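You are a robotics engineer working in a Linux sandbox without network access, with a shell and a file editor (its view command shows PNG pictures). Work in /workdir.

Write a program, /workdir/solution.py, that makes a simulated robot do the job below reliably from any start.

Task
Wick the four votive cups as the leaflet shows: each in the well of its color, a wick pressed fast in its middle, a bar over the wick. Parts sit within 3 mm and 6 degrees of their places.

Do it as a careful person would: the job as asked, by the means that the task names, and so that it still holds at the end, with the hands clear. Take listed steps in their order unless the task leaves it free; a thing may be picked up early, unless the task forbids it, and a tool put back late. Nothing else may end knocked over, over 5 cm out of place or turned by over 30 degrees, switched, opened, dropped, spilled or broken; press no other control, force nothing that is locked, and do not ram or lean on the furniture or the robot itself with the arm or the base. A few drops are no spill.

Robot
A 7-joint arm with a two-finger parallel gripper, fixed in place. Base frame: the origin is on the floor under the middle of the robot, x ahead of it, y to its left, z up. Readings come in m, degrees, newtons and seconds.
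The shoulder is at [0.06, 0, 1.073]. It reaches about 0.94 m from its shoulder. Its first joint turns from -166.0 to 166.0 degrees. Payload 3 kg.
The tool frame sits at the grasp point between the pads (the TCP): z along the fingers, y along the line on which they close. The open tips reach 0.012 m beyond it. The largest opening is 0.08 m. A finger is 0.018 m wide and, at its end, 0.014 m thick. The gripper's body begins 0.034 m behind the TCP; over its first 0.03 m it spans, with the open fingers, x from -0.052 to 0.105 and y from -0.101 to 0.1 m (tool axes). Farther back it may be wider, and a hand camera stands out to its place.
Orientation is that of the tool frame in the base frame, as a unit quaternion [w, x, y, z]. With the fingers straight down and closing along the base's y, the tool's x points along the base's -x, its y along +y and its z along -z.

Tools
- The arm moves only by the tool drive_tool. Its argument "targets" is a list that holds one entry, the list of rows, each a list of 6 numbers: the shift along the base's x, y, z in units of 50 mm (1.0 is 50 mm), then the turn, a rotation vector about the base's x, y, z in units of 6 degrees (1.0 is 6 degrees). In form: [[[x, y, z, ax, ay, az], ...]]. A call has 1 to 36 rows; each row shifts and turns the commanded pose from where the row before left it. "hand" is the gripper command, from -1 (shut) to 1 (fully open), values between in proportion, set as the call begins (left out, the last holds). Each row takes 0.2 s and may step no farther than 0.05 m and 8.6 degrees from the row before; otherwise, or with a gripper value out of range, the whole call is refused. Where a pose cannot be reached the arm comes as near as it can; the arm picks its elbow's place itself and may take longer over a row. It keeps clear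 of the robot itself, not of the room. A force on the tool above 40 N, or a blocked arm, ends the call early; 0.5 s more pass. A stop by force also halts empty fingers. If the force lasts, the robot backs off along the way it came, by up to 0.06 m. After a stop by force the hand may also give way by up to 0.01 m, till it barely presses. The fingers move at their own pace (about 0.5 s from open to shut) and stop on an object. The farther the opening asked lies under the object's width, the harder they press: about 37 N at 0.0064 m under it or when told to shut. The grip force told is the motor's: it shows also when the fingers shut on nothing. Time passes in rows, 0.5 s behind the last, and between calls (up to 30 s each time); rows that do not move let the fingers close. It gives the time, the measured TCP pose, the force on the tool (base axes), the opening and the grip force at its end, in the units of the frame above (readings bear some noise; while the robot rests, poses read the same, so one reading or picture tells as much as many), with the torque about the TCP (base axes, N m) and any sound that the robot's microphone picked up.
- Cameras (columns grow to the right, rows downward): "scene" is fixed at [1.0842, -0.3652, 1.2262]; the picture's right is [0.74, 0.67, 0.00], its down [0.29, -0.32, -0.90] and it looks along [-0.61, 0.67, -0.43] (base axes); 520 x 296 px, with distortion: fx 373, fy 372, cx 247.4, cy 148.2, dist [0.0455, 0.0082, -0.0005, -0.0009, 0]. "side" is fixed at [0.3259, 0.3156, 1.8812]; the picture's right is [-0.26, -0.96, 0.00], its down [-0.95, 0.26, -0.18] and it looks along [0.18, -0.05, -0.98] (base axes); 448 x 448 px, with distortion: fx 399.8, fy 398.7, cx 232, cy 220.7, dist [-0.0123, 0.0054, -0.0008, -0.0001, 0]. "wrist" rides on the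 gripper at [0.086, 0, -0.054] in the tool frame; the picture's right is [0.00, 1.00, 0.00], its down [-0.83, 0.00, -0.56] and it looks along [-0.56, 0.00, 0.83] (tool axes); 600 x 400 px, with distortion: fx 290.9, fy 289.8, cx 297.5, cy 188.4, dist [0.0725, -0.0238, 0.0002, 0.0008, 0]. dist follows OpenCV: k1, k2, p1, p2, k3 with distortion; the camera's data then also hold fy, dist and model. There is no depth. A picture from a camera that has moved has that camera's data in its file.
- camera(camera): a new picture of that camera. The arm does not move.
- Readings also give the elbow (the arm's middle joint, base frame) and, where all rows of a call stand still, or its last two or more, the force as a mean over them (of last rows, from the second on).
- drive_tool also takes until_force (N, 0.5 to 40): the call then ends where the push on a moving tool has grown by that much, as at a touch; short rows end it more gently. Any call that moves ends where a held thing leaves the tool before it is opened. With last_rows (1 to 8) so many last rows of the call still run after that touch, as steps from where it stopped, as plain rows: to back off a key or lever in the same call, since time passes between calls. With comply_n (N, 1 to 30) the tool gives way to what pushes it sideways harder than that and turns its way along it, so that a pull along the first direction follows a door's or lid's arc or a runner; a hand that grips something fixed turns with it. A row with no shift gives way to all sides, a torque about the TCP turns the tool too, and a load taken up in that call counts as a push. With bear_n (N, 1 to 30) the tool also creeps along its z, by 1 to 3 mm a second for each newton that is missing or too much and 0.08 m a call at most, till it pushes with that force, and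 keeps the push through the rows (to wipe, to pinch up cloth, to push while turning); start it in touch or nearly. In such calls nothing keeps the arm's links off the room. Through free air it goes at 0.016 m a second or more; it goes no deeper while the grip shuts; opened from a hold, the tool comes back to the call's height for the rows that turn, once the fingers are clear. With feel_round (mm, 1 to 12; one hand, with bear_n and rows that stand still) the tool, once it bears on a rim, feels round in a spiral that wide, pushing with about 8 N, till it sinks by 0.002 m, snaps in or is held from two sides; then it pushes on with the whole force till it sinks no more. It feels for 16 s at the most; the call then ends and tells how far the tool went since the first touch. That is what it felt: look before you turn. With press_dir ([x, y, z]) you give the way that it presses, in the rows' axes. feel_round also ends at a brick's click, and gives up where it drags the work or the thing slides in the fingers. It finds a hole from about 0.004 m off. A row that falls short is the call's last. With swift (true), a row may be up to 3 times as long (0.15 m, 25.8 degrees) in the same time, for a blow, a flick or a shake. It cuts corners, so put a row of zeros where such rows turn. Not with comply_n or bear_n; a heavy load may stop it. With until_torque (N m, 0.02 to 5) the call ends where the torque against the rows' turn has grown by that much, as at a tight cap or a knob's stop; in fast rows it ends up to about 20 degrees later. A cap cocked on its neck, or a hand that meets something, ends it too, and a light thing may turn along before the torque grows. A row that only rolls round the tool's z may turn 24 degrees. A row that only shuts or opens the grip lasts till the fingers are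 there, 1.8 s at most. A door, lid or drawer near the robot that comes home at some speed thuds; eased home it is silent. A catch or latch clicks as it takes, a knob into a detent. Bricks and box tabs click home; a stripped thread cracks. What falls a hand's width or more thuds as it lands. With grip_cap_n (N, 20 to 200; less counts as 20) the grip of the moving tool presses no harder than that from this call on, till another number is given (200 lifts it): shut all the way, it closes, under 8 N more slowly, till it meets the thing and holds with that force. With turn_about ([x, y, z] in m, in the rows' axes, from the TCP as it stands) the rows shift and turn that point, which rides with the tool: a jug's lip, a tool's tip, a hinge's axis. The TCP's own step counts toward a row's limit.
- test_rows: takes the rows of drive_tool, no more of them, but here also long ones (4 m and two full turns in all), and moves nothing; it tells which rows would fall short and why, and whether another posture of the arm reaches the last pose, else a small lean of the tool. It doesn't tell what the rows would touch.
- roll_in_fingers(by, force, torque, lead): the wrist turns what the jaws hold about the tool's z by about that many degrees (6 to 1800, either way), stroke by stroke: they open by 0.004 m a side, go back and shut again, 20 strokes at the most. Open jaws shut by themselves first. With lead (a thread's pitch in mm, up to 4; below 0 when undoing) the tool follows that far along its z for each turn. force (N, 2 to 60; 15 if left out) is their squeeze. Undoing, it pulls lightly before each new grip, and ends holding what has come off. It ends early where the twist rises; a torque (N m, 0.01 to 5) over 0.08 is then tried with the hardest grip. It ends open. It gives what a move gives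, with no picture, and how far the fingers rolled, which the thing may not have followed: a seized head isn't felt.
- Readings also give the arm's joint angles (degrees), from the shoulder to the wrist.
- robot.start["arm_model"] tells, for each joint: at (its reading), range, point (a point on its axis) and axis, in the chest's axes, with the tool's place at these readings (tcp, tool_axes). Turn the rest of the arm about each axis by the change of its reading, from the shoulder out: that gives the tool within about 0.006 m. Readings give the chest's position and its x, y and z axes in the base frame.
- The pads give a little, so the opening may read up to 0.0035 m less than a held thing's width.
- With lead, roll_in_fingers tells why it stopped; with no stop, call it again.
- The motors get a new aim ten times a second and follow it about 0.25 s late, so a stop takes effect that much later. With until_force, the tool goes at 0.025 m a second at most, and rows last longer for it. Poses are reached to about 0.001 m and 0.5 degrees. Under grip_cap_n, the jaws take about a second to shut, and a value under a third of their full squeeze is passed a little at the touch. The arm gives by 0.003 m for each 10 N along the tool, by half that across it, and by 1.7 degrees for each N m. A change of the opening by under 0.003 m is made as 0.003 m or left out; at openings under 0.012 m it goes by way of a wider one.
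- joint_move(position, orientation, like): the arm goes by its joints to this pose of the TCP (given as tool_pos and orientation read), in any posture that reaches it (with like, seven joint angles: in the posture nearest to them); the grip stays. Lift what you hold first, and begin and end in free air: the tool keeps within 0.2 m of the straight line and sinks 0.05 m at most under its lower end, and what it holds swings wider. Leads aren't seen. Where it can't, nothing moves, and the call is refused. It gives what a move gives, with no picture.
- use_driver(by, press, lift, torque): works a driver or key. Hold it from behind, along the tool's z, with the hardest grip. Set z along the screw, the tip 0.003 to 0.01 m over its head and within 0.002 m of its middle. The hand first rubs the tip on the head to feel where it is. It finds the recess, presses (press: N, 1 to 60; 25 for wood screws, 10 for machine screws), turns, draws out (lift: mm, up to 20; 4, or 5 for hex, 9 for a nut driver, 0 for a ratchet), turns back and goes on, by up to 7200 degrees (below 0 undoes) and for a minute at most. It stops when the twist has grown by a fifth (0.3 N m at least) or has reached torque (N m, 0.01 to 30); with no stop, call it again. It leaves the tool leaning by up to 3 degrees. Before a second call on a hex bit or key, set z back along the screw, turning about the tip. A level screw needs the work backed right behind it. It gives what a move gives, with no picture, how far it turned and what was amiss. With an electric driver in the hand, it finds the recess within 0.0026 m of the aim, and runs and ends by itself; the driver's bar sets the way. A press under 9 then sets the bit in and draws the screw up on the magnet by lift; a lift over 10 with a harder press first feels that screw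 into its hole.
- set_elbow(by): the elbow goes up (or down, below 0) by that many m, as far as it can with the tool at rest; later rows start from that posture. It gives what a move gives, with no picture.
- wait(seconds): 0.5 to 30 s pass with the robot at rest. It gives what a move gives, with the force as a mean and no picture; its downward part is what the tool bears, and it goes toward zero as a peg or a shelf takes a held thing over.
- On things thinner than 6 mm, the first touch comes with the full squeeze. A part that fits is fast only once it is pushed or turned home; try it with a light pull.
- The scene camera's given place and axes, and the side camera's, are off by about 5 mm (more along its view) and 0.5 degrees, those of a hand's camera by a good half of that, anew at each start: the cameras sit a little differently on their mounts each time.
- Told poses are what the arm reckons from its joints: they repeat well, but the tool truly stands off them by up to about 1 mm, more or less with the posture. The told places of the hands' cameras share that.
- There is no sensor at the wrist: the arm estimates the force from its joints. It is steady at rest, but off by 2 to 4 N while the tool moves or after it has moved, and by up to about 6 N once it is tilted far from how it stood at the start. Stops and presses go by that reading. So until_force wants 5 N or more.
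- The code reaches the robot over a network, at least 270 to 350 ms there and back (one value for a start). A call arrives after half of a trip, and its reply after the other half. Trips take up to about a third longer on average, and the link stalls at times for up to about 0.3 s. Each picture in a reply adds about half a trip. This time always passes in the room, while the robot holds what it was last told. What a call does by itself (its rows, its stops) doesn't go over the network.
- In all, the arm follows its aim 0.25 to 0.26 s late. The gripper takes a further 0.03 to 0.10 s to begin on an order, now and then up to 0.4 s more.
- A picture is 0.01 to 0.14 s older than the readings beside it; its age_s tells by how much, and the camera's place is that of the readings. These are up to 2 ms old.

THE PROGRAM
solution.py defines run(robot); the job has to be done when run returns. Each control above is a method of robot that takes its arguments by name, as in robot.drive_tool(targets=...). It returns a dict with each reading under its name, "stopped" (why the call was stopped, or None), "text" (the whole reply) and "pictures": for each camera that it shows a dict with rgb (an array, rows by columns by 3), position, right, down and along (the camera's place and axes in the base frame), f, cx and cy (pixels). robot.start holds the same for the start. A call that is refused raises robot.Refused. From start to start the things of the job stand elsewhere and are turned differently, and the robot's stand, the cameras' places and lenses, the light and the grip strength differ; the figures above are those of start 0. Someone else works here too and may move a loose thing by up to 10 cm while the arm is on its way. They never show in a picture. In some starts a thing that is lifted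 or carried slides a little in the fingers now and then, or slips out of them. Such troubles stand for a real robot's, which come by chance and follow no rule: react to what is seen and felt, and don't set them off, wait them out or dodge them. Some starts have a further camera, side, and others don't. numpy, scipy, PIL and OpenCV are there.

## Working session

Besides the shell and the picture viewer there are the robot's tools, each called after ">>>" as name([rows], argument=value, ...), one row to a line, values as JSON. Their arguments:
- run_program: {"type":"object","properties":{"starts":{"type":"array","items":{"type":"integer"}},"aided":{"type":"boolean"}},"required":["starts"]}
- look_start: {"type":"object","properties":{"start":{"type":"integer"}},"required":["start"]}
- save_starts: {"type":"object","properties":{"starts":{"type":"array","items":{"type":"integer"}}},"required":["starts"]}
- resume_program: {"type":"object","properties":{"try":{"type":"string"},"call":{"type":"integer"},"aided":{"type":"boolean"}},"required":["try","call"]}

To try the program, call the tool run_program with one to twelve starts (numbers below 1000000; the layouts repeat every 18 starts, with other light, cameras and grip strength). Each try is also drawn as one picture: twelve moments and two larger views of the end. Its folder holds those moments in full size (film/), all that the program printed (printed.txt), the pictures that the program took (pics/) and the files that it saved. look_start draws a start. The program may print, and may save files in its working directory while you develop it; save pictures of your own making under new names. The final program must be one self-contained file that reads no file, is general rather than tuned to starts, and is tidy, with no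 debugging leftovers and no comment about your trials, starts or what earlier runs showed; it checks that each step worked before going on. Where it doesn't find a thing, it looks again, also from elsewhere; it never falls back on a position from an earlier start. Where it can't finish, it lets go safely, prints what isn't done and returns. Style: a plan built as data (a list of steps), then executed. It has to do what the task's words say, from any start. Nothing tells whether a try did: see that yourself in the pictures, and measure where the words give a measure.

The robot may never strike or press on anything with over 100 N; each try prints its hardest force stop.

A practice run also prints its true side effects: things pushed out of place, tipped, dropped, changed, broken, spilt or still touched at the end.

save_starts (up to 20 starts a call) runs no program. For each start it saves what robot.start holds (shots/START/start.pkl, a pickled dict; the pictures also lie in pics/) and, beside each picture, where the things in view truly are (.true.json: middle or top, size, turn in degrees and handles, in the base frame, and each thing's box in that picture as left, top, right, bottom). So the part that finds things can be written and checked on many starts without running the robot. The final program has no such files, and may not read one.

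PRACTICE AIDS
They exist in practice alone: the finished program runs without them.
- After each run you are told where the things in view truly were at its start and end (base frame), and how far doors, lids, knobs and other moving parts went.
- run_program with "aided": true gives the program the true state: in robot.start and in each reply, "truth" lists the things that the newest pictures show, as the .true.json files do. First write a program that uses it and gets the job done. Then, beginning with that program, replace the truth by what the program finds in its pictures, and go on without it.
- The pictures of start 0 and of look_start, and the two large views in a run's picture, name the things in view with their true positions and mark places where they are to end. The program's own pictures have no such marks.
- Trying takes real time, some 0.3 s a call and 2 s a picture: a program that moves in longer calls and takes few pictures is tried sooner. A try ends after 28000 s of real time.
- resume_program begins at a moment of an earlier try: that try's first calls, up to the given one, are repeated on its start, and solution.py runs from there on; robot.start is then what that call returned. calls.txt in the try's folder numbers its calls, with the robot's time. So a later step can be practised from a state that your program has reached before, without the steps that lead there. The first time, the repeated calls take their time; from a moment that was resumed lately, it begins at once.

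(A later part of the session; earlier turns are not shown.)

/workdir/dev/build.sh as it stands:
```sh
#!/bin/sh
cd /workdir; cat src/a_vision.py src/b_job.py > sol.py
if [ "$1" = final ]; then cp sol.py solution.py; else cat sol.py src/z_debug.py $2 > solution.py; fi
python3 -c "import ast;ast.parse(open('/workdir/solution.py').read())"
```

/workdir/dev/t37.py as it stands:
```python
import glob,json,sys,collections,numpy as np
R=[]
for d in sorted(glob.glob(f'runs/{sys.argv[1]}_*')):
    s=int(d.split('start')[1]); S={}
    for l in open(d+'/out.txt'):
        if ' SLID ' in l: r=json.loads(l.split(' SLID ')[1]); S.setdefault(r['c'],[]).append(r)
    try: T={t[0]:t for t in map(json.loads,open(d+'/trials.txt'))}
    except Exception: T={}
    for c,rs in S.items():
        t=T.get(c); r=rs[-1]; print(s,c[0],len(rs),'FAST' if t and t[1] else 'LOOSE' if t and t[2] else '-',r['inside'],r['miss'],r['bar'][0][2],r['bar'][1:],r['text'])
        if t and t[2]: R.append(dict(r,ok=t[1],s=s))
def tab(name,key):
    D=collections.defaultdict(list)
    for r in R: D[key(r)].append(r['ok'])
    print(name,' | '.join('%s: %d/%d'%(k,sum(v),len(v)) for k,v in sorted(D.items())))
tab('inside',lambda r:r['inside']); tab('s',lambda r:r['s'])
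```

>>> run_program(starts=[343,346,352,353,354,355,356,357,358,359,360,362], aided=true)

```text
start 343: the program ran to its end; ended at 894 s after 514 calls; force stops 0; side effects: vt wick1 on the floor; vt bar1 on the floor; vt cup green on the floor; vt wick2 on the floor; vt bar2 on the floor; vt wick3 on the floor; picture: runs/065_start343/film.png
truly, at the start (base frame, m): pouring plate middle [0.224, 0.479, 0.75], turned -130.0 degrees; white votive cup middle [0.128, 0.672, 0.766], turned -86.0 degrees; votive wick middle [0.578, 0.399, 0.777], turned -22.0 degrees; centering bar middle [0.453, 0.48, 0.747], turned -45.0 degrees; green votive cup middle [0.154, 0.803, 0.766], turned -5.0 degrees; votive wick middle [0.625, 0.368, 0.777], turned -28.0 degrees; centering bar middle [0.722, 0.366, 0.747], turned 42.0 degrees; blue votive cup middle [-0.039, 0.611, 0.766], turned -92.0 degrees; votive wick middle [0.593, 0.172, 0.777], turned -70.0 degrees; centering bar middle [0.425, 0.089, 0.747], turned 67.0 degrees; red votive cup middle [0.072, 0.534, 0.766], turned -33.0 degrees; votive wick middle [0.518, 0.182, 0.777], turned -34.0 degrees; centering bar middle [0.446, 0.202, 0.747], turned 10.0 degrees
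truly, at the end (base frame, m): pouring plate middle [0.223, 0.479, 0.75], turned -130.0 degrees; white votive cup middle [-10.888, -5.985, -59.997], turned -31.0 degrees; votive wick middle [0.404, -0.349, 0.005], turned 17.0 degrees; centering bar middle [0.297, -1.017, 0.008], turned -58.0 degrees; green votive cup middle [0.504, -0.197, 0.032], turned 171.0 degrees; votive wick middle [0.385, 0.021, 0.005], turned -146.0 degrees; centering bar middle [0.569, 0.079, 0.008], turned -121.0 degrees; blue votive cup middle [-13.719, -3.156, -59.995], turned -148.0 degrees; votive wick middle [0.504, -0.202, 0.049], turned -175.0 degrees; centering bar middle [0.19, -0.221, 0.008], turned 62.0 degrees; red votive cup middle [0.402, -0.332, 0.028], turned 40.0 degrees; votive wick middle [0.144, -0.37, 0.005], turned -72.0 degrees; centering bar middle [0.466, -0.024, 0.009], turned 41.0 degrees
truly, parts that move: blue mailer right inner wall turns from 90 (shut) to 0 (open) degrees: 0 at the start, 0 to 0 on the way, 0 at the end
All four cups are wicked.

start 346: the program ran to its end; ended at 947 s after 560 calls; force stops 0; side effects: vt cup white on the floor; vt wick1 on the floor; vt bar1 on the floor; vt wick2 on the floor; vt bar2 on the floor; vt cup blue on the floor; picture: runs/065_start346/film.png
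truly, at the start (base frame, m): pouring plate middle [0.012, 0.654, 0.75], turned 1.0 degrees; white votive cup middle [-0.153, 0.51, 0.766], turned 112.0 degrees; votive wick middle [0.274, 0.728, 0.777], turned 17.0 degrees; centering bar middle [0.361, 0.532, 0.747], turned 109.0 degrees; green votive cup middle [0.261, 0.593, 0.766], turned -113.0 degrees; votive wick middle [0.299, 0.528, 0.777], turned -14.0 degrees; centering bar middle [0.389, 0.724, 0.747], turned 25.0 degrees; blue votive cup middle [-0.056, 0.419, 0.766], turned 61.0 degrees; votive wick middle [0.439, 0.579, 0.777], turned 26.0 degrees; centering bar middle [0.433, 0.412, 0.747], turned 128.0 degrees; red votive cup middle [0.1, 0.507, 0.766], turned -19.0 degrees; votive wick middle [0.534, 0.517, 0.777], turned 75.0 degrees; centering bar middle [0.543, 0.405, 0.747], turned 93.0 degrees
truly, at the end (base frame, m): pouring plate middle [0.012, 0.654, 0.75], turned 1.0 degrees; white votive cup middle [0.931, -0.086, 0.028], turned 19.0 degrees; votive wick middle [0.392, 0.084, 0.005], turned -56.0 degrees; centering bar middle [0.598, -0.185, 0.008], turned -83.0 degrees; green votive cup middle [-5.214, -11.874, -59.993], turned 23.0 degrees; votive wick middle [0.51, -0.416, 0.005], turned 138.0 degrees; centering bar middle [0.521, 0.085, 0.032], turned 154.0 degrees; blue votive cup middle [0.578, 0.096, 0.026], turned 38.0 degrees; votive wick middle [0.715, -0.106, 0.005], turned -41.0 degrees; centering bar middle [0.791, -0.123, 0.008], turned 65.0 degrees; red votive cup middle [-9.213, -11.872, -59.994], turned 14.0 degrees; votive wick middle [0.513, 0.078, 0.029], turned -72.0 degrees; centering bar middle [0.497, 0.036, 0.009], turned -113.0 degrees
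truly, parts that move: blue mailer right inner wall turns from 90 (shut) to 0 (open) degrees: 0 at the start, 0 to 0 on the way, 0 at the end
bar on the red cup: the bar slipped out of the fingers
All four cups are wicked.

start 352: the program ran to its end; ended at 1501 s after 1054 calls; force stops 0; side effects: vt wick1 is still touched; picture: runs/065_start352/film.png
truly, at the start (base frame, m): pouring plate middle [0.378, 0.42, 0.75], turned -124.0 degrees; white votive cup middle [0.3, 0.601, 0.766], turned -44.0 degrees; votive wick middle [0.499, 0.205, 0.777], turned 46.0 degrees; centering bar middle [0.595, 0.359, 0.747], turned 33.0 degrees; green votive cup middle [0.2, 0.558, 0.766], turned -153.0 degrees; votive wick middle [0.579, 0.263, 0.777], turned -54.0 degrees; centering bar middle [0.65, 0.314, 0.747], turned 119.0 degrees; blue votive cup middle [0.199, 0.716, 0.766], turned 154.0 degrees; votive wick middle [0.709, 0.206, 0.777], turned -15.0 degrees; centering bar middle [0.603, 0.178, 0.747], turned -58.0 degrees; red votive cup middle [0.442, 0.266, 0.766], turned -133.0 degrees; votive wick middle [0.769, 0.123, 0.777], turned -105.0 degrees; centering bar middle [0.564, 0.029, 0.747], turned -166.0 degrees
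truly, at the end (base frame, m): pouring plate middle [0.378, 0.42, 0.75], turned -124.0 degrees; white votive cup middle [0.459, 0.52, 0.778], turned -147.0 degrees; votive wick middle [0.461, 0.519, 0.798], turned -31.0 degrees; centering bar middle [0.595, 0.359, 0.747], turned 33.0 degrees; green votive cup middle [0.412, 0.45, 0.778], turned 93.0 degrees; votive wick middle [0.579, 0.263, 0.777], turned -54.0 degrees; centering bar middle [0.65, 0.314, 0.747], turned 119.0 degrees; blue votive cup middle [0.365, 0.377, 0.778], turned 41.0 degrees; votive wick middle [0.709, 0.206, 0.777], turned -15.0 degrees; centering bar middle [0.603, 0.178, 0.747], turned -58.0 degrees; red votive cup middle [0.316, 0.306, 0.778], turned -117.0 degrees; votive wick middle [0.769, 0.123, 0.777], turned -105.0 degrees; centering bar middle [0.564, 0.029, 0.747], turned -166.0 degrees; leaflet middle [0.609, 0.673, 0.873], turned -42.0 degrees
truly, parts that move: blue mailer right inner wall turns from 90 (shut) to 0 (open) degrees: 0 at the start, 0 to 0 on the way, 0 at the end; blue mailer right lid wing turns from 90 (shut) to 0 (open) degrees: 0 at the start, 0 to 0 on the way, 0 at the end
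wick in the white cup: the wick does not sit right in the fingers
wick in the white cup: the wick does not stand a light pull
wick in the white cup: the wick does not stand a light pull
wick in the white cup: the wick does not stand a light pull
wick in the white cup: the wick does not stand a light pull
TIME CAP

start 353: the program ran to its end; ended at 1007 s after 584 calls; force stops 0; side effects: vt wick1 on the floor; vt bar1 on the floor; vt cup green on the floor; vt wick2 on the floor; vt bar2 on the floor; vt cup blue on the floor; picture: runs/065_start353/film.png
truly, at the start (base frame, m): pouring plate middle [0.128, 0.572, 0.75], turned -6.0 degrees; white votive cup middle [-0.07, 0.416, 0.766], turned -59.0 degrees; votive wick middle [0.335, 0.539, 0.777], turned 8.0 degrees; centering bar middle [0.312, 0.434, 0.747], turned -142.0 degrees; green votive cup middle [-0.122, 0.599, 0.766], turned -139.0 degrees; votive wick middle [0.413, 0.54, 0.777], turned -149.0 degrees; centering bar middle [0.369, 0.45, 0.747], turned 90.0 degrees; blue votive cup middle [-0.252, 0.621, 0.766], turned 95.0 degrees; votive wick middle [0.385, 0.703, 0.777], turned 5.0 degrees; centering bar middle [0.475, 0.659, 0.747], turned -62.0 degrees; red votive cup middle [0.131, 0.432, 0.766], turned -148.0 degrees; votive wick middle [0.394, 0.629, 0.777], turned 15.0 degrees; centering bar middle [0.476, 0.377, 0.747], turned 91.0 degrees
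truly, at the end (base frame, m): pouring plate middle [0.129, 0.571, 0.75], turned -6.0 degrees; white votive cup middle [-3.257, -11.923, -59.995], turned -38.0 degrees; votive wick middle [0.634, -0.563, 0.008], turned 16.0 degrees; centering bar middle [0.451, -0.478, 0.007], turned 68.0 degrees; green votive cup middle [0.511, -0.233, 0.026], turned 2.0 degrees; votive wick middle [0.584, -0.603, 0.005], turned -8.0 degrees; centering bar middle [0.629, -0.546, 0.008], turned -154.0 degrees; votive wick middle [0.367, -0.313, 0.005], turned 24.0 degrees; centering bar middle [0.481, -0.419, 0.007], turned 134.0 degrees; red votive cup middle [0.542, -0.125, 0.026], turned 124.0 degrees; votive wick middle [0.573, 0.019, 0.009], turned 61.0 degrees; centering bar middle [0.581, 0.042, 0.008], turned 173.0 degrees
truly, parts that move: blue mailer right lid wing turns from 90 (shut) to 0 (open) degrees: 0 at the start, 0 to 0 on the way, 0 at the end
All four cups are wicked.

start 354: the program ran to its end; ended at 1109 s after 572 calls; force stops 0; side effects: vt wick1 on the floor; vt wick3 on the floor; vt bar3 on the floor; vt cup red on the floor; vt bar4 on the floor; vt cup white broken; picture: runs/065_start354/film.png
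truly, at the start (base frame, m): pouring plate middle [0.016, 0.619, 0.75], turned -79.0 degrees; white votive cup middle [-0.274, 0.671, 0.766], turned 142.0 degrees; votive wick middle [0.156, 0.679, 0.777], turned 160.0 degrees; centering bar middle [0.273, 0.581, 0.747], turned -15.0 degrees; green votive cup middle [-0.153, 0.484, 0.766], turned 32.0 degrees; votive wick middle [0.261, 0.635, 0.777], turned 6.0 degrees; centering bar middle [0.251, 0.496, 0.747], turned 56.0 degrees; blue votive cup middle [-0.309, 0.47, 0.766], turned -48.0 degrees; votive wick middle [0.317, 0.661, 0.777], turned 14.0 degrees; centering bar middle [0.345, 0.546, 0.747], turned 102.0 degrees; red votive cup middle [-0.169, 0.577, 0.766], turned -145.0 degrees; votive wick middle [0.362, 0.657, 0.777], turned -164.0 degrees; centering bar middle [0.438, 0.592, 0.747], turned 46.0 degrees
truly, at the end (base frame, m): pouring plate middle [0.016, 0.619, 0.75], turned -79.0 degrees; white votive cup middle [-3.311, -11.823, -59.998], turned -179.0 degrees; votive wick middle [0.521, 0.148, 0.008], turned 147.0 degrees; centering bar middle [0.273, 0.581, 0.747], turned -15.0 degrees; green votive cup middle [0.02, 0.663, 0.778], turned -66.0 degrees; votive wick middle [0.256, 0.669, 0.777], turned 10.0 degrees; centering bar middle [0.274, 0.658, 0.747], turned 74.0 degrees; blue votive cup middle [0.037, 0.579, 0.778], turned -169.0 degrees; votive wick middle [0.391, -0.069, 0.01], turned 23.0 degrees; centering bar middle [0.382, -0.046, 0.008], turned 32.0 degrees; red votive cup middle [0.409, -0.096, 0.027], turned -113.0 degrees; votive wick middle [0.039, 0.578, 0.796], turned -152.0 degrees; centering bar middle [0.533, 0.165, 0.008], turned 142.0 degrees
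truly, parts that move: blue mailer right inner wall turns from 90 (shut) to 0 (open) degrees: 0 at the start, 0 to 0 on the way, 0 at the end
bar on the green cup: the bar does not sit in its place
bar on the green cup: the arm does not get where it should
bar on the green cup: the arm does not get where it should
bar on the green cup: the arm does not get where it should
bar on the green cup: the arm does not get where it should
bar on the green cup: the arm does not get where it should
bar on the blue cup: the arm does not get where it should
bar on the blue cup: the arm does not get where it should
bar on the blue cup: the arm does not get where it should
bar on the blue cup: the arm does not get where it should
bar on the blue cup: the arm does not get where it should
bar on the blue cup: the arm does not get where it should
Not done: bar on the green cup, bar on the blue cup, last look at the blue cup, last look at the green cup

start 355: the program ran to its end; ended at 865 s after 497 calls; force stops 0; side effects: vt cup white on the floor; vt wick1 on the floor; vt bar1 on the floor; vt cup green on the floor; vt wick2 on the floor; vt bar2 on the floor; picture: runs/065_start355/film.png
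truly, at the start (base frame, m): pouring plate middle [0.431, 0.484, 0.75], turned 46.0 degrees; white votive cup middle [0.168, 0.582, 0.766], turned -126.0 degrees; votive wick middle [0.69, 0.404, 0.777], turned 168.0 degrees; centering bar middle [0.506, 0.363, 0.747], turned 65.0 degrees; green votive cup middle [0.248, 0.5, 0.766], turned -122.0 degrees; votive wick middle [0.739, 0.222, 0.777], turned -13.0 degrees; centering bar middle [0.743, 0.372, 0.747], turned -162.0 degrees; blue votive cup middle [0.381, 0.763, 0.766], turned 67.0 degrees; votive wick middle [0.631, 0.27, 0.777], turned -73.0 degrees; centering bar middle [0.625, 0.121, 0.747], turned 78.0 degrees; red votive cup middle [0.286, 0.645, 0.766], turned -47.0 degrees; votive wick middle [0.722, 0.114, 0.777], turned -175.0 degrees; centering bar middle [0.773, 0.152, 0.747], turned 175.0 degrees
truly, at the end (base frame, m): pouring plate middle [0.431, 0.484, 0.75], turned 46.0 degrees; white votive cup middle [0.375, -0.529, 0.026], turned 0.0 degrees; votive wick middle [0.375, -0.529, 0.043], turned -37.0 degrees; centering bar middle [0.3, -0.852, 0.007], turned -149.0 degrees; green votive cup middle [0.17, -0.304, 0.027], turned 93.0 degrees; votive wick middle [0.426, -0.444, 0.005], turned -106.0 degrees; centering bar middle [0.557, 0.031, 0.008], turned -52.0 degrees; blue votive cup middle [1.317, -1.316, 0.028], turned 0.0 degrees; votive wick middle [0.152, -0.305, 0.027], turned 93.0 degrees; centering bar middle [-0.01, -1.078, 0.104], turned -45.0 degrees; red votive cup middle [0.374, -0.703, 0.026], turned -12.0 degrees; votive wick middle [0.475, -0.392, 0.005], turned 63.0 degrees; centering bar middle [0.138, -0.74, 0.007], turned 91.0 degrees
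truly, parts that move: blue mailer right inner wall turns from 90 (shut) to 0 (open) degrees: 0 at the start, 0 to 0 on the way, 0 at the end
All four cups are wicked.

start 356: the program ran to its end; ended at 938 s after 561 calls; force stops 0; side effects: vt wick1 on the floor; vt bar1 on the floor; vt cup green on the floor; vt wick2 on the floor; vt bar2 on the floor; vt wick3 on the floor; picture: runs/065_start356/film.png
truly, at the start (base frame, m): pouring plate middle [0.314, 0.509, 0.75], turned -94.0 degrees; white votive cup middle [0.055, 0.381, 0.766], turned -141.0 degrees; votive wick middle [0.479, 0.561, 0.777], turned -14.0 degrees; centering bar middle [0.466, 0.478, 0.747], turned -43.0 degrees; green votive cup middle [0.126, 0.502, 0.766], turned -54.0 degrees; votive wick middle [0.518, 0.601, 0.777], turned -11.0 degrees; centering bar middle [0.593, 0.514, 0.747], turned 83.0 degrees; blue votive cup middle [-0.115, 0.622, 0.766], turned 120.0 degrees; votive wick middle [0.607, 0.696, 0.777], turned -14.0 degrees; centering bar middle [0.548, 0.409, 0.747], turned 85.0 degrees; red votive cup middle [-0.06, 0.371, 0.766], turned -66.0 degrees; votive wick middle [0.718, 0.456, 0.777], turned 4.0 degrees; centering bar middle [0.639, 0.372, 0.747], turned 51.0 degrees
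truly, at the end (base frame, m): pouring plate middle [0.314, 0.509, 0.75], turned -94.0 degrees; white votive cup middle [-3.046, -11.924, -59.998], turned 174.0 degrees; votive wick middle [0.372, -0.107, 0.005], turned -130.0 degrees; centering bar middle [0.558, -0.011, 0.009], turned -168.0 degrees; green votive cup middle [0.496, -0.147, 0.027], turned 158.0 degrees; votive wick middle [0.503, -0.131, 0.028], turned 158.0 degrees; centering bar middle [0.485, -0.451, 0.008], turned 68.0 degrees; blue votive cup middle [-7.045, -11.926, -60.007], turned -35.0 degrees; votive wick middle [0.632, 0.012, 0.005], turned 0.0 degrees; centering bar middle [0.665, 0.071, 0.007], turned -160.0 degrees; red votive cup middle [-9.045, -11.925, -60.006], turned 63.0 degrees; votive wick middle [0.59, 0.014, 0.005], turned 118.0 degrees; centering bar middle [0.176, 0.097, 0.054], turned 66.0 degrees
truly, parts that move: blue mailer right inner wall turns from 90 (shut) to 0 (open) degrees: 0 at the start, 0 to 0 on the way, 0 at the end
blue cup: the cup slipped out of the fingers
All four cups are wicked.

start 357: the program ran to its end; ended at 1126 s after 635 calls; force stops 0; side effects: vt cup white on the floor; vt bar1 on the floor; vt wick2 on the floor; vt wick3 on the floor; vt bar3 on the floor; vt wick4 on the floor; picture: runs/065_start357/film.png
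truly, at the start (base frame, m): pouring plate middle [0.232, 0.592, 0.75], turned -4.0 degrees; white votive cup middle [0.231, 0.451, 0.766], turned -153.0 degrees; votive wick middle [0.452, 0.592, 0.777], turned -13.0 degrees; centering bar middle [0.318, 0.74, 0.747], turned 49.0 degrees; green votive cup middle [-0.201, 0.566, 0.766], turned 82.0 degrees; votive wick middle [0.498, 0.616, 0.777], turned 16.0 degrees; centering bar middle [0.518, 0.55, 0.747], turned 121.0 degrees; blue votive cup middle [-0.077, 0.729, 0.766], turned 24.0 degrees; votive wick middle [0.608, 0.652, 0.777], turned -11.0 degrees; centering bar middle [0.539, 0.435, 0.747], turned 88.0 degrees; red votive cup middle [0.117, 0.429, 0.766], turned 116.0 degrees; votive wick middle [0.653, 0.628, 0.777], turned -140.0 degrees; centering bar middle [0.645, 0.472, 0.747], turned 131.0 degrees
truly, at the end (base frame, m): pouring plate middle [0.232, 0.592, 0.75], turned -4.0 degrees; white votive cup middle [0.635, -0.441, 0.028], turned 112.0 degrees; votive wick middle [0.189, 0.607, 0.795], turned 18.0 degrees; centering bar middle [1.141, -0.021, 0.007], turned 105.0 degrees; green votive cup middle [0.19, 0.607, 0.778], turned 53.0 degrees; votive wick middle [0.619, -0.447, 0.027], turned -68.0 degrees; centering bar middle [0.19, 0.607, 0.806], turned 84.0 degrees; blue votive cup middle [-7.098, -11.874, -60.0], turned -4.0 degrees; votive wick middle [0.364, -0.004, 0.005], turned 46.0 degrees; centering bar middle [0.353, -0.421, 0.007], turned -87.0 degrees; red votive cup middle [-9.085, -11.88, -59.992], turned 121.0 degrees; votive wick middle [1.165, 0.406, 0.005], turned 116.0 degrees; centering bar middle [0.271, 0.11, 0.007], turned 116.0 degrees
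truly, parts that move: blue mailer right inner wall turns from 90 (shut) to 0 (open) degrees: 0 at the start, 0 to 0 on the way, 0 at the end
bar on the red cup: the bar slipped out of the fingers
All four cups are wicked.

start 358: the program ran to its end; ended at 838 s after 503 calls; force stops 0; side effects: vt cup white on the floor; vt wick1 on the floor; vt bar1 on the floor; vt cup green on the floor; vt wick2 on the floor; vt bar2 on the floor; picture: runs/065_start358/film.png
truly, at the start (base frame, m): pouring plate middle [0.029, 0.636, 0.75], turned -20.0 degrees; white votive cup middle [-0.184, 0.426, 0.766], turned -134.0 degrees; votive wick middle [0.292, 0.631, 0.777], turned -153.0 degrees; centering bar middle [0.317, 0.711, 0.747], turned 36.0 degrees; green votive cup middle [0.182, 0.433, 0.766], turned -7.0 degrees; votive wick middle [0.336, 0.575, 0.777], turned 3.0 degrees; centering bar middle [0.318, 0.517, 0.747], turned 19.0 degrees; blue votive cup middle [-0.071, 0.46, 0.766], turned 106.0 degrees; votive wick middle [0.438, 0.499, 0.777], turned -75.0 degrees; centering bar middle [0.34, 0.431, 0.747], turned 116.0 degrees; red votive cup middle [-0.336, 0.619, 0.766], turned -125.0 degrees; votive wick middle [0.436, 0.629, 0.777], turned 145.0 degrees; centering bar middle [0.42, 0.429, 0.747], turned 89.0 degrees; leaflet middle [-0.048, 0.86, 0.873], turned 0.0 degrees
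truly, at the end (base frame, m): pouring plate middle [0.029, 0.636, 0.75], turned -20.0 degrees; white votive cup middle [0.211, -0.309, 0.028], turned -25.0 degrees; votive wick middle [0.698, -0.662, 0.005], turned -151.0 degrees; centering bar middle [0.156, -0.211, 0.008], turned -172.0 degrees; green votive cup middle [0.647, -0.056, 0.026], turned 177.0 degrees; votive wick middle [0.511, 0.167, 0.005], turned -74.0 degrees; centering bar middle [0.674, 0.027, 0.007], turned 83.0 degrees; blue votive cup middle [-7.308, -11.876, -59.995], turned 86.0 degrees; votive wick middle [0.42, -0.077, 0.005], turned 20.0 degrees; centering bar middle [0.581, -0.177, 0.007], turned 82.0 degrees; red votive cup middle [-9.305, -11.879, -59.986], turned -145.0 degrees; votive wick middle [0.554, 0.083, 0.011], turned 92.0 degrees; centering bar middle [0.25, 0.442, 0.008], turned 162.0 degrees
truly, parts that move: blue mailer right inner wall turns from 90 (shut) to 0 (open) degrees: 0 at the start, 0 to 0 on the way, 0 at the end
All four cups are wicked.

start 359: the program ran to its end; ended at 916 s after 534 calls; force stops 0; side effects: vt cup white on the floor; vt wick1 on the floor; vt bar1 on the floor; vt cup green on the floor; vt wick2 on the floor; vt bar2 on the floor; picture: runs/065_start359/film.png
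truly, at the start (base frame, m): pouring plate middle [0.188, 0.715, 0.75], turned -5.0 degrees; white votive cup middle [0.026, 0.554, 0.766], turned -26.0 degrees; votive wick middle [0.344, 0.6, 0.777], turned 6.0 degrees; centering bar middle [0.325, 0.501, 0.747], turned -173.0 degrees; green votive cup middle [0.166, 0.536, 0.766], turned -82.0 degrees; votive wick middle [0.398, 0.744, 0.777], turned -20.0 degrees; centering bar middle [0.467, 0.583, 0.747], turned 122.0 degrees; blue votive cup middle [-0.067, 0.758, 0.766], turned -103.0 degrees; votive wick middle [0.444, 0.764, 0.777], turned 19.0 degrees; centering bar middle [0.472, 0.478, 0.747], turned 100.0 degrees; red votive cup middle [-0.2, 0.47, 0.766], turned -63.0 degrees; votive wick middle [0.489, 0.735, 0.777], turned -83.0 degrees; centering bar middle [0.533, 0.548, 0.747], turned 87.0 degrees
truly, at the end (base frame, m): pouring plate middle [0.188, 0.714, 0.75], turned -4.0 degrees; white votive cup middle [0.485, -0.336, 0.026], turned -68.0 degrees; votive wick middle [0.356, -0.189, 0.005], turned 90.0 degrees; centering bar middle [0.33, -0.412, 0.007], turned 52.0 degrees; green votive cup middle [0.386, -0.381, 0.027], turned 53.0 degrees; votive wick middle [0.372, -0.371, 0.028], turned 53.0 degrees; centering bar middle [0.418, 0.237, 0.008], turned 127.0 degrees; blue votive cup middle [0.665, -0.23, 0.028], turned 43.0 degrees; votive wick middle [0.397, 0.78, 0.745], turned 89.0 degrees; centering bar middle [0.511, -0.727, 0.008], turned -131.0 degrees; red votive cup middle [0.317, 0.717, 0.778], turned -98.0 degrees; votive wick middle [0.677, -0.243, 0.028], turned 43.0 degrees; centering bar middle [0.533, 0.548, 0.747], turned 87.0 degrees
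truly, parts that move: blue mailer right inner wall turns from 90 (shut) to 0 (open) degrees: 0 at the start, 0 to 0 on the way, 0 at the end
blue cup: the cup slipped out of the fingers
wick in the red cup: the wick slipped out of the fingers
wick in the red cup: there is no wick that the hand can get at
wick in the red cup: there is no wick that the hand can get at
wick in the red cup: there is no wick that the hand can get at
wick in the red cup: there is no wick that the hand can get at
wick in the red cup: there is no wick that the hand can get at
Not done: wick in the red cup, bar on the red cup, last look at the red cup

start 360: the program ran to its end; ended at 1083 s after 650 calls; force stops 0; side effects: vt wick1 on the floor; vt bar1 on the floor; vt cup green on the floor; vt wick2 on the floor; vt bar2 on the floor; vt wick3 on the floor; picture: runs/065_start360/film.png
truly, at the start (base frame, m): pouring plate middle [0.602, 0.407, 0.75], turned 94.0 degrees; white votive cup middle [0.293, 0.68, 0.766], turned 23.0 degrees; votive wick middle [0.762, 0.277, 0.777], turned -44.0 degrees; centering bar middle [0.657, 0.154, 0.747], turned 17.0 degrees; green votive cup middle [0.422, 0.274, 0.766], turned -146.0 degrees; votive wick middle [0.798, 0.257, 0.777], turned -55.0 degrees; centering bar middle [0.862, 0.343, 0.747], turned 164.0 degrees; blue votive cup middle [0.44, 0.625, 0.766], turned -111.0 degrees; votive wick middle [0.838, 0.134, 0.777], turned -11.0 degrees; centering bar middle [0.725, 0.007, 0.747], turned 51.0 degrees; red votive cup middle [0.284, 0.474, 0.766], turned -29.0 degrees; votive wick middle [0.801, 0.091, 0.777], turned -57.0 degrees; centering bar middle [0.689, 0.107, 0.747], turned 54.0 degrees
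truly, at the end (base frame, m): pouring plate middle [0.602, 0.407, 0.75], turned 94.0 degrees; white votive cup middle [-10.619, -6.034, -59.999], turned -61.0 degrees; votive wick middle [0.341, -0.118, 0.029], turned -137.0 degrees; centering bar middle [0.516, -0.189, 0.007], turned 10.0 degrees; green votive cup middle [0.566, -0.222, 0.027], turned 13.0 degrees; votive wick middle [0.333, -0.212, 0.005], turned -64.0 degrees; centering bar middle [0.657, 0.63, 0.007], turned 103.0 degrees; blue votive cup middle [-13.465, -3.192, -59.995], turned -54.0 degrees; votive wick middle [0.527, -0.133, 0.005], turned -2.0 degrees; centering bar middle [-0.182, -0.249, 0.007], turned 42.0 degrees; red votive cup middle [0.353, -0.13, 0.028], turned -137.0 degrees; votive wick middle [0.562, -0.205, 0.027], turned -167.0 degrees; centering bar middle [0.474, -0.174, 0.012], turned 72.0 degrees
truly, parts that move: blue mailer right inner wall turns from 90 (shut) to 0 (open) degrees: 0 at the start, 0 to 0 on the way, 0 at the end
wick in the white cup: the wick does not sit right in the fingers
All four cups are wicked.

start 362: the program ran to its end; ended at 965 s after 552 calls; force stops 0; side effects: vt wick1 on the floor; vt wick2 on the floor; vt bar2 on the floor; vt bar3 on the floor; vt cup red on the floor; vt wick4 on the floor; picture: runs/065_start362/film.png
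truly, at the start (base frame, m): pouring plate middle [0.31, 0.586, 0.75], turned -139.0 degrees; white votive cup middle [0.185, 0.658, 0.766], turned -85.0 degrees; votive wick middle [0.48, 0.448, 0.777], turned 171.0 degrees; centering bar middle [0.407, 0.47, 0.747], turned 150.0 degrees; green votive cup middle [0.11, 0.576, 0.766], turned 19.0 degrees; votive wick middle [0.541, 0.441, 0.777], turned 87.0 degrees; centering bar middle [0.617, 0.508, 0.747], turned -142.0 degrees; blue votive cup middle [0.028, 0.644, 0.766], turned 163.0 degrees; votive wick middle [0.721, 0.342, 0.777], turned -60.0 degrees; centering bar middle [0.67, 0.463, 0.747], turned -103.0 degrees; red votive cup middle [0.109, 0.736, 0.766], turned 79.0 degrees; votive wick middle [0.693, 0.29, 0.777], turned -7.0 degrees; centering bar middle [0.518, 0.128, 0.747], turned 28.0 degrees
truly, at the end (base frame, m): pouring plate middle [0.309, 0.586, 0.75], turned -139.0 degrees; white votive cup middle [-10.812, -5.915, -60.0], turned -19.0 degrees; votive wick middle [0.527, -0.139, 0.037], turned 55.0 degrees; centering bar middle [0.284, 0.549, 0.806], turned 124.0 degrees; green votive cup middle [-12.231, -4.501, -59.99], turned -13.0 degrees; votive wick middle [0.567, 0.046, 0.005], turned -179.0 degrees; centering bar middle [0.729, 0.115, 0.007], turned -133.0 degrees; blue votive cup middle [0.285, 0.55, 0.778], turned -151.0 degrees; votive wick middle [0.285, 0.549, 0.796], turned 66.0 degrees; centering bar middle [0.428, -0.144, 0.019], turned 118.0 degrees; red votive cup middle [0.457, -0.308, 0.026], turned 127.0 degrees; votive wick middle [0.432, -0.391, 0.005], turned -53.0 degrees; centering bar middle [0.305, -0.96, 0.007], turned 88.0 degrees
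truly, parts that move: blue mailer right inner wall turns from 90 (shut) to 0 (open) degrees: 0 at the start, 0 to 0 on the way, 0 at the end; blue mailer right wall top turns from 90 (shut) to 0 (open) degrees: 0 at the start, 0 to 0 on the way, 0 at the end
bar on the white cup: the bar slipped out of the fingers
bar on the red cup: the bar slipped out of the fingers
All four cups are wicked.
```

```bash
cd /workdir; sh dev/build.sh final; python3 dev/t37.py 065 | grep -v FAST; grep -l FAULT runs/065_*/out.txt; awk '/> fix_wick white/{f=1} f{print}' runs/065_start352/out.txt | cut -c1-215 | grep -v "m plate" | head -75
```

```text
354 g 1 - plain [2.07, -0.32] 0.825 [53, -1.0] []
357 g 1 - plain [-0.27, 0.08] 0.806 [0, 0.2] []
362 b 1 - plain [-0.19, -0.0] 0.806 [0, -0.2] []
inside plain: 39/39
s 343: 4/4 | 346: 4/4 | 353: 4/4 | 354: 2/2 | 355: 4/4 | 356: 4/4 | 357: 3/3 | 358: 4/4 | 359: 3/3 | 360: 4/4 | 362: 3/3
 212.1 #120 > fix_wick white
 212.1 #120   > search ((wick,None)) [0.5012 0.2048 0.74   0.     0.     0.    ]
 216.1 #122   > approach <wick  [0.4991 0.2042 0.74   0.    ] l0 p0 s0.92 m0> <g 20+0 t0+0 h(0, 0, 0.067) w0.0024>
 219.6 #124     m wick q0.98 d [-0.1  0.1 -0.   0.  -0.   0. ] tool [  0.7   0.8 167. ] err [-0.1 -0.4 -0. ] tilt 0
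 222.5 #126     m wick q0.94 d [-0.1 -0.   0.   0.   0.   0. ] tool [ -0.4   0.1 102. ] err [-0.2 -0.4  0. ] tilt 0
 227.7 #129     m wick q0.77 d [ 1.1  0.5 -0.   0.   0.1  0. ] tool [-1.3  0.  67.3] err [ 0.9  0.  -0. ] tilt 0
 227.7 #129   < approach -> True
 231.4 #131   = pick_up <wick  [0.4999 0.205  0.74   0.    ] l0 p0 s0.92 m0> <g 20+0 t0+0 h(0, 0, 0.067) w0.0024> -> True
 238.3 #134   > line_up  0.0002
 238.3 #135     m wick q0.54 d [-0.9 -0.   3.   0.   0.  -0. ] tool [ 0.6  0.2 64.4] err [-1.1  1.9  6.6] tilt 2
 238.3 #135     m rim q0.90 d [ 0.8  0.4  0.1  0.  -0.  -0. ] tool [ 0.7  0.9 85.8] err [-0.7  0.4  0.1] tilt 0
 240.8 #136     miss [0.08 0.77] False
 240.8 #137     m wick q0.34 d [-0.3  0.9  2.7  0.   0.  -0. ] tool [ 0.5  1.2 64.6] err [-0.4  2.7  6.3] tilt 2
 242.8 #138     > set_down
 242.8 #138       = free_spot -> ([ 0.4985  0.1952  0.807  19.0099 -2.    ],<wick  [ 0.4985  0.1952  0.74   -0.9901] l0 p0 s0.90 m0>)
 256.3 #142 PRINT wick in the white cup: the wick does not sit right in the fingers
 257.5 #143 > fix_wick white
 257.5 #143   > search ((wick,None)) [0.77   0.1229 0.74   0.     0.     0.    ]
 260.2 #145   > approach <wick  [ 0.4985  0.1952  0.74   -0.9901] l0 p0 s0.90 m0> <g 20+0 t0+0 h(0, 0, 0.067) w0.0024>
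 263.9 #147     m wick q0.98 d [ 0.2 -0.  -0.   0.   0.2  0.1] tool [  0.5  -1.2 167.1] err [-0.9 -0.1 -0. ] tilt 0
 266.8 #149     m wick q0.91 d [-0.3 -0.2  0.   0.   0.1  0. ] tool [ -0.1  -0.  102.9] err [-1.1 -0.3  0. ] tilt 0
 272.1 #152     m wick q0.94 d [-0.   0.   0.   0.   0.1  0. ] tool [-0.5  0.2 66.6] err [-1.1 -0.3  0. ] tilt 0
 272.1 #152   < approach -> True
 275.8 #154   = pick_up <wick  [0.4979 0.1937 0.74   0.    ] l0 p0 s0.90 m0> <g 20+0 t0+0 h(0, 0, 0.067) w0.0024> -> True
 282.9 #157   > line_up  0.0002
 282.9 #158     m wick q0.78 d [-0.1 -2.  -3.5  0.  -0.2  0.1] tool [-0.9 -1.1 70.8] err [-0.5 -0.1 -0.5] tilt 2
 282.9 #158     m rim q0.91 d [ 0.7  0.5  0.1  0.  -0.  -0.1] tool [-0.4  1.7 86.2] err [-0.5  0.5  0.1] tilt 0
 285.3 #159     miss [0.5  2.83] False
 285.3 #160     m wick q0.67 d [-0.7 -1.4 -2.8  0.  -0.2  0.1] tool [-0.1 -0.9 69.7] err [-1.2  0.1  0.4] tilt 2
 285.3 #160     m rim q0.91 d [ 0.6  0.5 -0.1  0.  -0.  -0. ] tool [-1.  -1.  86.3] err [-0.6  0.5 -0.1] tilt 0
 287.1 #161     miss [-0.88 -0.03] False
 287.1 #162     m wick q0.58 d [-1.  -0.5 -0.2  0.   0.  -0.1] tool [ 0.4 -0.  67.3] err [-1.3  0.8  3. ] tilt 2
 287.1 #162     m rim q0.91 d [ 0.5  0.3  0.   0.  -0.  -0.1] tool [-0.1 -1.3 86.3] err [-0.7  0.3  0. ] tilt 0
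 289.0 #163     miss [-0.56 -1.29] False
 289.0 #164     m wick q0.53 d [-0.9 -0.4  2.2  0.   0.  -0. ] tool [ 0.5  0.1 64.8] err [-1.7  1.1  5.3] tilt 2
 289.0 #164     m rim q0.93 d [ 0.4  0.5 -0.1  0.  -0.  -0. ] tool [ 0.7  0.5 86.2] err [-0.7  0.4 -0.1] tilt 0
 289.0 #164     miss [0.18 0.47] True
 289.0 #164   < line_up -> [ 0.4593  0.5211  0.8253  0.      0.011  -0.0157]
 294.3 #166   STOP stopped in row 6: the force on the tool changed by as much as was asked; the commanded pose now lies on the row's line, as far along as the tool got [] [0.4604, 0.522, 0.8278] [-0.6, 2.0, 1.4] 0.0
 298.0 #168   > make_fast white (1,1)
 305.1 #174     > wick_offset white (,)
 305.1 #174       m rim q0.93 d [ 0.7  0.3  0.1  0.   0.1 -0. ] tool [-0.4 41.4 67.9] err [-0.6  0.2  0.1] tilt 0
 305.1 #174       m rim q0.93 d [ 0.7  0.4 -0.3  0.   0.1 -0. ] tool [ -0.5 -39.1  68.1] err [-0.6  0.4 -0.3] tilt 0
 305.1 #174     < wick_offset -> [-0.0003  0.0008  0.    ]
 307.3 #176     m rim q0.93 d [ 0.8  0.5  0.   0.  -0.  -0. ] tool [-1.4  1.2 56.3] err [-0.5  0.5  0. ] tilt 0
 315.0 #180     m rim q0.89 d [ 0.6  0.6 -0.1  0.  -0.   0. ] tool [ 0.4 -0.3 37.1] err [-0.7  0.6 -0.1] tilt 0
 315.0 #182     m rim q0.87 d [ 0.5  0.5  0.1  0.  -0.  -0. ] tool [ 0.2 -0.3 40.7] err [-0.8  0.4  0.1] tilt 0
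 317.4 #183     miss [-0.33 -0.44] False
 317.4 #184     m rim q0.85 d [ 0.5  0.5  0.2  0.  -0.  -0.1] tool [ 0.2 -0.3 40.7] err [-0.8  0.4  0.2] tilt 0
 319.3 #185     miss [-0.33 -0.52] False
 319.3 #186     m rim q0.87 d [ 0.5  0.5  0.1  0.  -0.  -0. ] tool [ 0.3 -0.3 40.7] err [-0.8  0.5  0.1] tilt 0
 321.1 #187     miss [-0.29 -0.53] False
 321.1 #188     m rim q0.88 d [ 0.7  0.3  0.2  0.  -0.1 -0. ] tool [ 0.6  0.6 41.7] err [-0.6  0.2  0.2] tilt 0
 322.9 #189     miss [-0.47  0.38] False
 322.9 #190     m rim q0.90 d [ 0.6  0.7  0.   0.  -0.  -0.1] tool [ 1.5  0.3 41.6] err [-0.7  0.6  0. ] tilt 0
 324.8 #191     miss [0.83 0.06] False
 324.8 #192     m rim q0.91 d [ 0.7  0.6  0.   0.  -0.  -0.1] tool [ 1.5  0.3 41.6] err [-0.6  0.6  0. ] tilt 0
 324.8 #192     miss [0.74 0.04] True
 333.6 #197     m rim q0.89 d [ 0.6  0.6 -0.1  0.  -0.   0. ] tool [ 0.4 -0.3 37.1] err [-0.7  0.6 -0.1] tilt 0
 333.6 #198     PULL {"c": "white", "depth": 1, "seen": false, "z": 0.752, "wz": 0.762, "tilt": 1, "hand": [-0.08, 0.14], "op": 0.0011, "F": [1.7, 0.4, -0.3, 1.7, -4.5], "quick": false}
 341.0 #202     m rim q0.89 d [ 0.6  0.6 -0.1  0.  -0.   0. ] tool [ 0.4 -0.3 37.1] err [-0.7  0.6 -0.1] tilt 0
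 341.0 #203     PULL {"c": "white", "depth": 1, "seen": false, "z": 0.752, "wz": 0.763, "tilt": 1, "hand": [-0.08, 0.14], "op": 0.0011, "F": [1.2, 1.0, 1.9, -5.6], "quick": false}
 345.2 #205   < make_fast -> False
 345.2 #205   > make_fast white (1,1)
 352.1 #211     > wick_offset white (,)
 352.1 #211       m rim q0.94 d [ 0.8  0.3 -0.   0.   0.  -0. ] tool [-0.8 41.1 68.3] err [-0.5  0.2 -0. ] tilt 0
 352.1 #211       m rim q0.95 d [ 0.8  0.2 -0.4  0.   0.1 -0. ] tool [  0.2 -39.4  67.8] err [-0.5  0.2 -0.4] tilt 0
 352.1 #211     < wick_offset -> [-0.0004  0.0012  0.    ]
 354.3 #213     m rim q0.91 d [ 0.6  0.3 -0.1  0.  -0.  -0. ] tool [-0.1  1.4 56.2] err [-0.8  0.3 -0.1] tilt 0
 362.4 #217     m rim q0.85 d [ 0.6  0.4  0.   0.  -0.  -0. ] tool [-0.8 -0.7 37.3] err [-0.7  0.3  0. ] tilt 0
 362.4 #219     m rim q0.87 d [ 0.7  0.6  0.   0.  -0.  -0. ] tool [-0.8 -0.7 41. ] err [-0.6  0.5  0. ] tilt 0
 364.8 #220     miss [-0.97 -0.74] False
 364.8 #221     m rim q0.87 d [ 0.7  0.4 -0.   0.  -0.  -0. ] tool [-0.4  0.2 41. ] err [-0.7  0.3 -0. ] tilt 0
 366.6 #222     miss [-0.97  0.19] False
 366.6 #223     m rim q0.86 d [ 0.7  0.2  0.1  0.  -0.  -0. ] tool [ 0.5 -0.2 41. ] err [-0.6  0.1  0.1] tilt 0
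```

```bash
cd /workdir && awk '/> fix_wick green/{f=1} f{print} /> fix_wick blue/{exit}' runs/065_start354/out.txt | cut -c1-200 | tail -22; echo; awk '/> lay_bar green/{f=1} f{print}' runs/065_start354/out.txt | cut -c1-330 | grep -v "m plate" | head -64
```

```text
 323.9 #182     m rim q0.79 d [-0.6  0.7  0.1  0.  -0.  -0.1] tool [ 0.1  1.2 55.8] err [-0.1 -1.   0.1] tilt 0
 331.7 #186     m rim q0.76 d [-0.6  0.8  0.1  0.  -0.  -0. ] tool [-0.5  0.6 36.9] err [-0.  -1.   0.1] tilt 0
 331.7 #188     m rim q0.86 d [-0.9  0.8  0.1  0.  -0.  -0. ] tool [-0.2  0.8 41.2] err [-0.3 -1.   0.1] tilt 0
 334.2 #189     miss [-0.58  0.53] False
 334.2 #190     m rim q0.87 d [-0.8  0.8  0.   0.  -0.   0. ] tool [-0.2  0.8 41.2] err [-0.2 -1.   0. ] tilt 0
 336.1 #191     miss [-0.82  0.55] False
 336.1 #192     m rim q0.80 d [-0.6  0.8  0.1  0.  -0.  -0. ] tool [ 0.1 -0.2 41.2] err [ 0.  -1.   0.1] tilt 0
 338.0 #193     miss [-0.73 -0.36] False
 338.0 #194     m rim q0.84 d [-0.9  0.7  0.2  0.  -0.  -0.1] tool [ 1.   0.3 41.3] err [-0.3 -1.1  0.2] tilt 0
 339.8 #195     miss [0.82 0.08] False
 339.8 #196     m rim q0.84 d [-0.7  0.8  0.1  0.  -0.  -0. ] tool [-0.3  0.8 41.2] err [-0.1 -0.9  0.1] tilt 0
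 341.7 #197     miss [-0.96  0.56] False
 341.7 #198     m rim q0.84 d [-0.9  0.8  0.1  0.   0.  -0. ] tool [ 0.1 -0.2 41.1] err [-0.3 -1.   0.1] tilt 0
 341.7 #198     miss [-0.09 -0.38] True
 352.2 #204     m rim q0.76 d [-0.6  0.8  0.1  0.  -0.  -0. ] tool [-0.5  0.6 36.9] err [-0.  -1.   0.1] tilt 0
 352.2 #205     PULL {"c": "green", "depth": 1, "seen": true, "z": 0.755, "wz": 0.761, "tilt": 0, "hand": [-0.25, 0.21], "op": 0.0012, "F": [0.1, 0.1, -0.2, 1.3, 2.9, -6.0], "quick": false}
 356.6 #207   < make_fast -> True
 361.0 #211   > wick_offset green (,)
 361.0 #211     m rim q0.90 d [-0.7  0.4 -0.2  0.  -0.   0. ] tool [-0.2 40.4 67.3] err [-1.1 -0.4 -0.2] tilt 0
 361.0 #211     m rim q0.89 d [-0.6  0.3 -0.   0.   0.1  0. ] tool [  1.  -39.3  67.8] err [-1.  -0.4 -0. ] tilt 0
 361.0 #211   < wick_offset -> [-0.0003  0.0006  0.    ]
 361.0 #211 > fix_wick blue

 584.4 #359 > lay_bar green
 584.4 #359   > approach <bar  [ 0.2507  0.4951  0.754  56.    ] l0 p0 s0.93 m0> <g 0+0 t0+0 h(0, 0, 0.0055) w0.016>
 589.2 #361     m bar q0.97 d [ 0.2  0.1 -0.  -0.4  0.   0. ] tool [ -0.7   0.2 105.9] err [-0.8 -1.4 -0. ] tilt 0
 592.1 #363     m bar q0.93 d [-0.1  0.2 -0.   0.2  0.   0. ] tool [-0.3  0.7 41. ] err [-0.9 -1.2 -0. ] tilt 0
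 597.5 #366     m bar q0.91 d [ 0.1 -0.   0.2 -0.1  0.   0. ] tool [-0.5  0.1  5. ] err [-0.8 -1.2  0.2] tilt 0
 597.5 #366   < approach -> True
 601.3 #368   = pick_up <bar  [ 0.2502  0.4948  0.754  55.6865] l0 p0 s0.94 m0> <g 0+0 t0+0 h(0, 0, 0.0055) w0.016> -> True
 610.6 #372   > line_up 
 610.6 #373     m bar q0.69 d [ 1.2 -0.4  0.3  0.3 -0.3 -0.1] tool [-1.3  0.3  5.3] err [ 0.1 -0.2 -0.4] tilt 0
 610.6 #373     m rim q0.84 d [-0.8 -0.2  0.1  0.  -0.  -0. ] tool [ 0.7  1.2 53.8] err [-1.2 -0.8  0.1] tilt 0
 612.6 #374     miss [2.22 1.6 ] False
 612.6 #375     m bar q0.79 d [ 0.  -0.5  0.9  0.1  0.1 -0.4] tool [0.  0.2 4.6] err [-1.4 -0.4  0.1] tilt 0
 612.6 #375     m rim q0.81 d [-0.6  0.1  0.   0.  -0.  -0. ] tool [-2.2 -1.2 53.7] err [-1.  -0.5  0. ] tilt 0
 614.6 #376     miss [-1.97 -0.78] False
 614.6 #377     m bar q0.58 d [-0.6 -0.6  1.1  0.2 -0.1 -2. ] tool [0.3 0.2 4.1] err [-1.4 -1.1  0.3] tilt 0
 616.6 #379     m bar q0.79 d [ 0.4 -0.6  0.5 -0.  -0.3  2.3] tool [-0.9  0.2  4.9] err [ 0.3 -0.1 -1.6] tilt 2
 618.5 #381     m bar q0.60 d [-5.8 -1.4 -0.5  0.1 -0.1  0.9] tool [5.7 0.2 5.8] err [-6.9 -1.2 -1. ] tilt 1
 618.5 #381     m rim q0.80 d [-0.8  0.1  0.1  0.  -0.  -0. ] tool [ 0.2 -0.5 53.7] err [-1.2 -0.5  0.1] tilt 0
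 620.7 #382     miss [-5.41 -0.01] False
 620.7 #383     m bar q0.60 d [-5.  -1.5  1.  -0.  -0.  -2. ] tool [5.1 0.1 4.8] err [-6.3 -1.8  0.2] tilt 1
 622.6 #385     m bar q0.61 d [-4.6 -1.4  1.5 -0.1 -0.2 -1.8] tool [4.7 0.2 4.3] err [-5.2 -1.7  0. ] tilt 1
 624.6 #387     m bar q0.75 d [ 0.7 -0.2  0.3  0.1  0.1  3. ] tool [-1.3  0.2  5.3] err [ 0.6 -0.5 -2.3] tilt 3
 626.5 #389     m bar q0.62 d [-5.7 -1.5 -1.   0.  -0.1  3.1] tool [5.6 0.2 6.9] err [-6.4 -1.9 -1.9] tilt 1
 628.4 #391     m bar q0.59 d [-5.5 -1.6 -1.4 -0.5 -0.2  0.9] tool [6.1 0.  6.6] err [-7.3 -2.  -3.7] tilt 3
 628.4 #391     m rim q0.83 d [-0.8  0.1  0.2  0.  -0.  -0. ] tool [ 8.  -0.7 52.7] err [-1.2 -0.5  0.2] tilt 0
 628.4 #391     miss [ 1.88 -0.  ] True
 628.4 #391   < line_up -> [ 0.0187  0.663   0.8503 10.2755 -0.2326  0.8793]
 632.4 #394   SLID {"c": "green", "inside": "plain", "n": 394, "miss": [2.07, -0.32], "bar": [[0.035, 0.667, 0.825], 53, -1.0], "text": []}
 635.0 #395   > check_seat bar green
 642.0 #401     m bar q0.27 d [-3.1 -2.   0.2 -0.6  0.   0.2] tool [ 3.3 39.3 59.5] err [-18.9  -6.6 -45.8] tilt 53
 649.8 #407     m bar q0.23 d [-2.5  1.2  0.5 -0.5 -0.   0. ] tool [ 1.8 42.  58.2] err [-3.9 10.8 -6.5] tilt 6
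 649.8 #407     m bar q0.67 d [ 5.9 -6.4 -1.3 24.8 -2.1 11.1] tool [-4.9 32.9 56. ] err [ 4.5  3.2 -4.3] tilt 6
 649.8 #407 PRINT bar on the green cup: the bar does not sit in its place
 654.1 #408 > lay_bar green
 654.1 #408   > approach <bar  [ 0.0255  0.6562  0.8157 35.8232] l-2 p5 s1.00 m0> <g 0+0 t0+0 h(0, 0, 0.0055) w0.016>
 656.4 #410     m bar q0.94 d [-3.5 -3.1  0.  -0.   0.   0. ] tool [  5.5   0.2 105.5] err [ 0.9  0.1 -4.3] tilt 6
 659.5 #412     m bar q0.85 d [-0.2  0.1  0.  -0.1  0.   0. ] tool [ 0.2  1.  40.3] err [ 0.8  0.1 -4.2] tilt 6
 665.0 #415     m bar q0.67 d [0.2 0.4 0.  0.1 0.  0. ] tool [-1.1  0.   5.8] err [ 1.   0.5 -4.2] tilt 6
 665.0 #415   < approach -> True
 673.4 #417   = pick_up <bar  [ 0.022   0.6535  0.8157 35.7996] l-2 p5 s1.00 m0> <g 0+0 t0+0 h(0, 0, 0.0055) w0.016> -> True
 673.4 #417   > fix_wick green
 673.4 #417     > make_fast green (1,1)
 673.4 #417       > set_down
 673.4 #417         = free_spot -> ([-0.1655  0.5893  0.7616 53.4735  0.    ],<bar  [-0.1658  0.5882  0.754  53.4735] l0 p0 s0.90 m0?>)
 682.8 #420         = regroup -> None
 693.8 #423         = regroup -> None
 693.8 #423 PRINT bar on the green cup: the arm does not get where it should
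 693.8 #423 > lay_bar green
 693.8 #423   > fix_wick green
 693.8 #423     > make_fast green (1,1)
 693.8 #423       > set_down
 693.8 #423         = free_spot -> ([-0.1472  0.4671  0.7616 56.4735  0.    ],<bar  [-0.1474  0.4659  0.754  56.4735] l0 p0 s0.90 m0?>)
 704.9 #426         = regroup -> None
 716.0 #429         = regroup -> None
 716.0 #429 PRINT bar on the green cup: the arm does not get where it should
 716.0 #429 > lay_bar green
 716.0 #429   > fix_wick green
 716.0 #429     > make_fast green (1,1)
 716.0 #429       > set_down
 716.0 #429         = free_spot -> ([ 0.2043  0.6757  0.7616 20.4735  0.    ],<bar  [ 0.2035  0.6749  0.754  20.4735] l0 p0 s0.90 m0?>)
 728.1 #432         = regroup -> None
 738.8 #435         = regroup -> None
 738.8 #435 PRINT bar on the green cup: the arm does not get where it should
 738.8 #435 > lay_bar green
```

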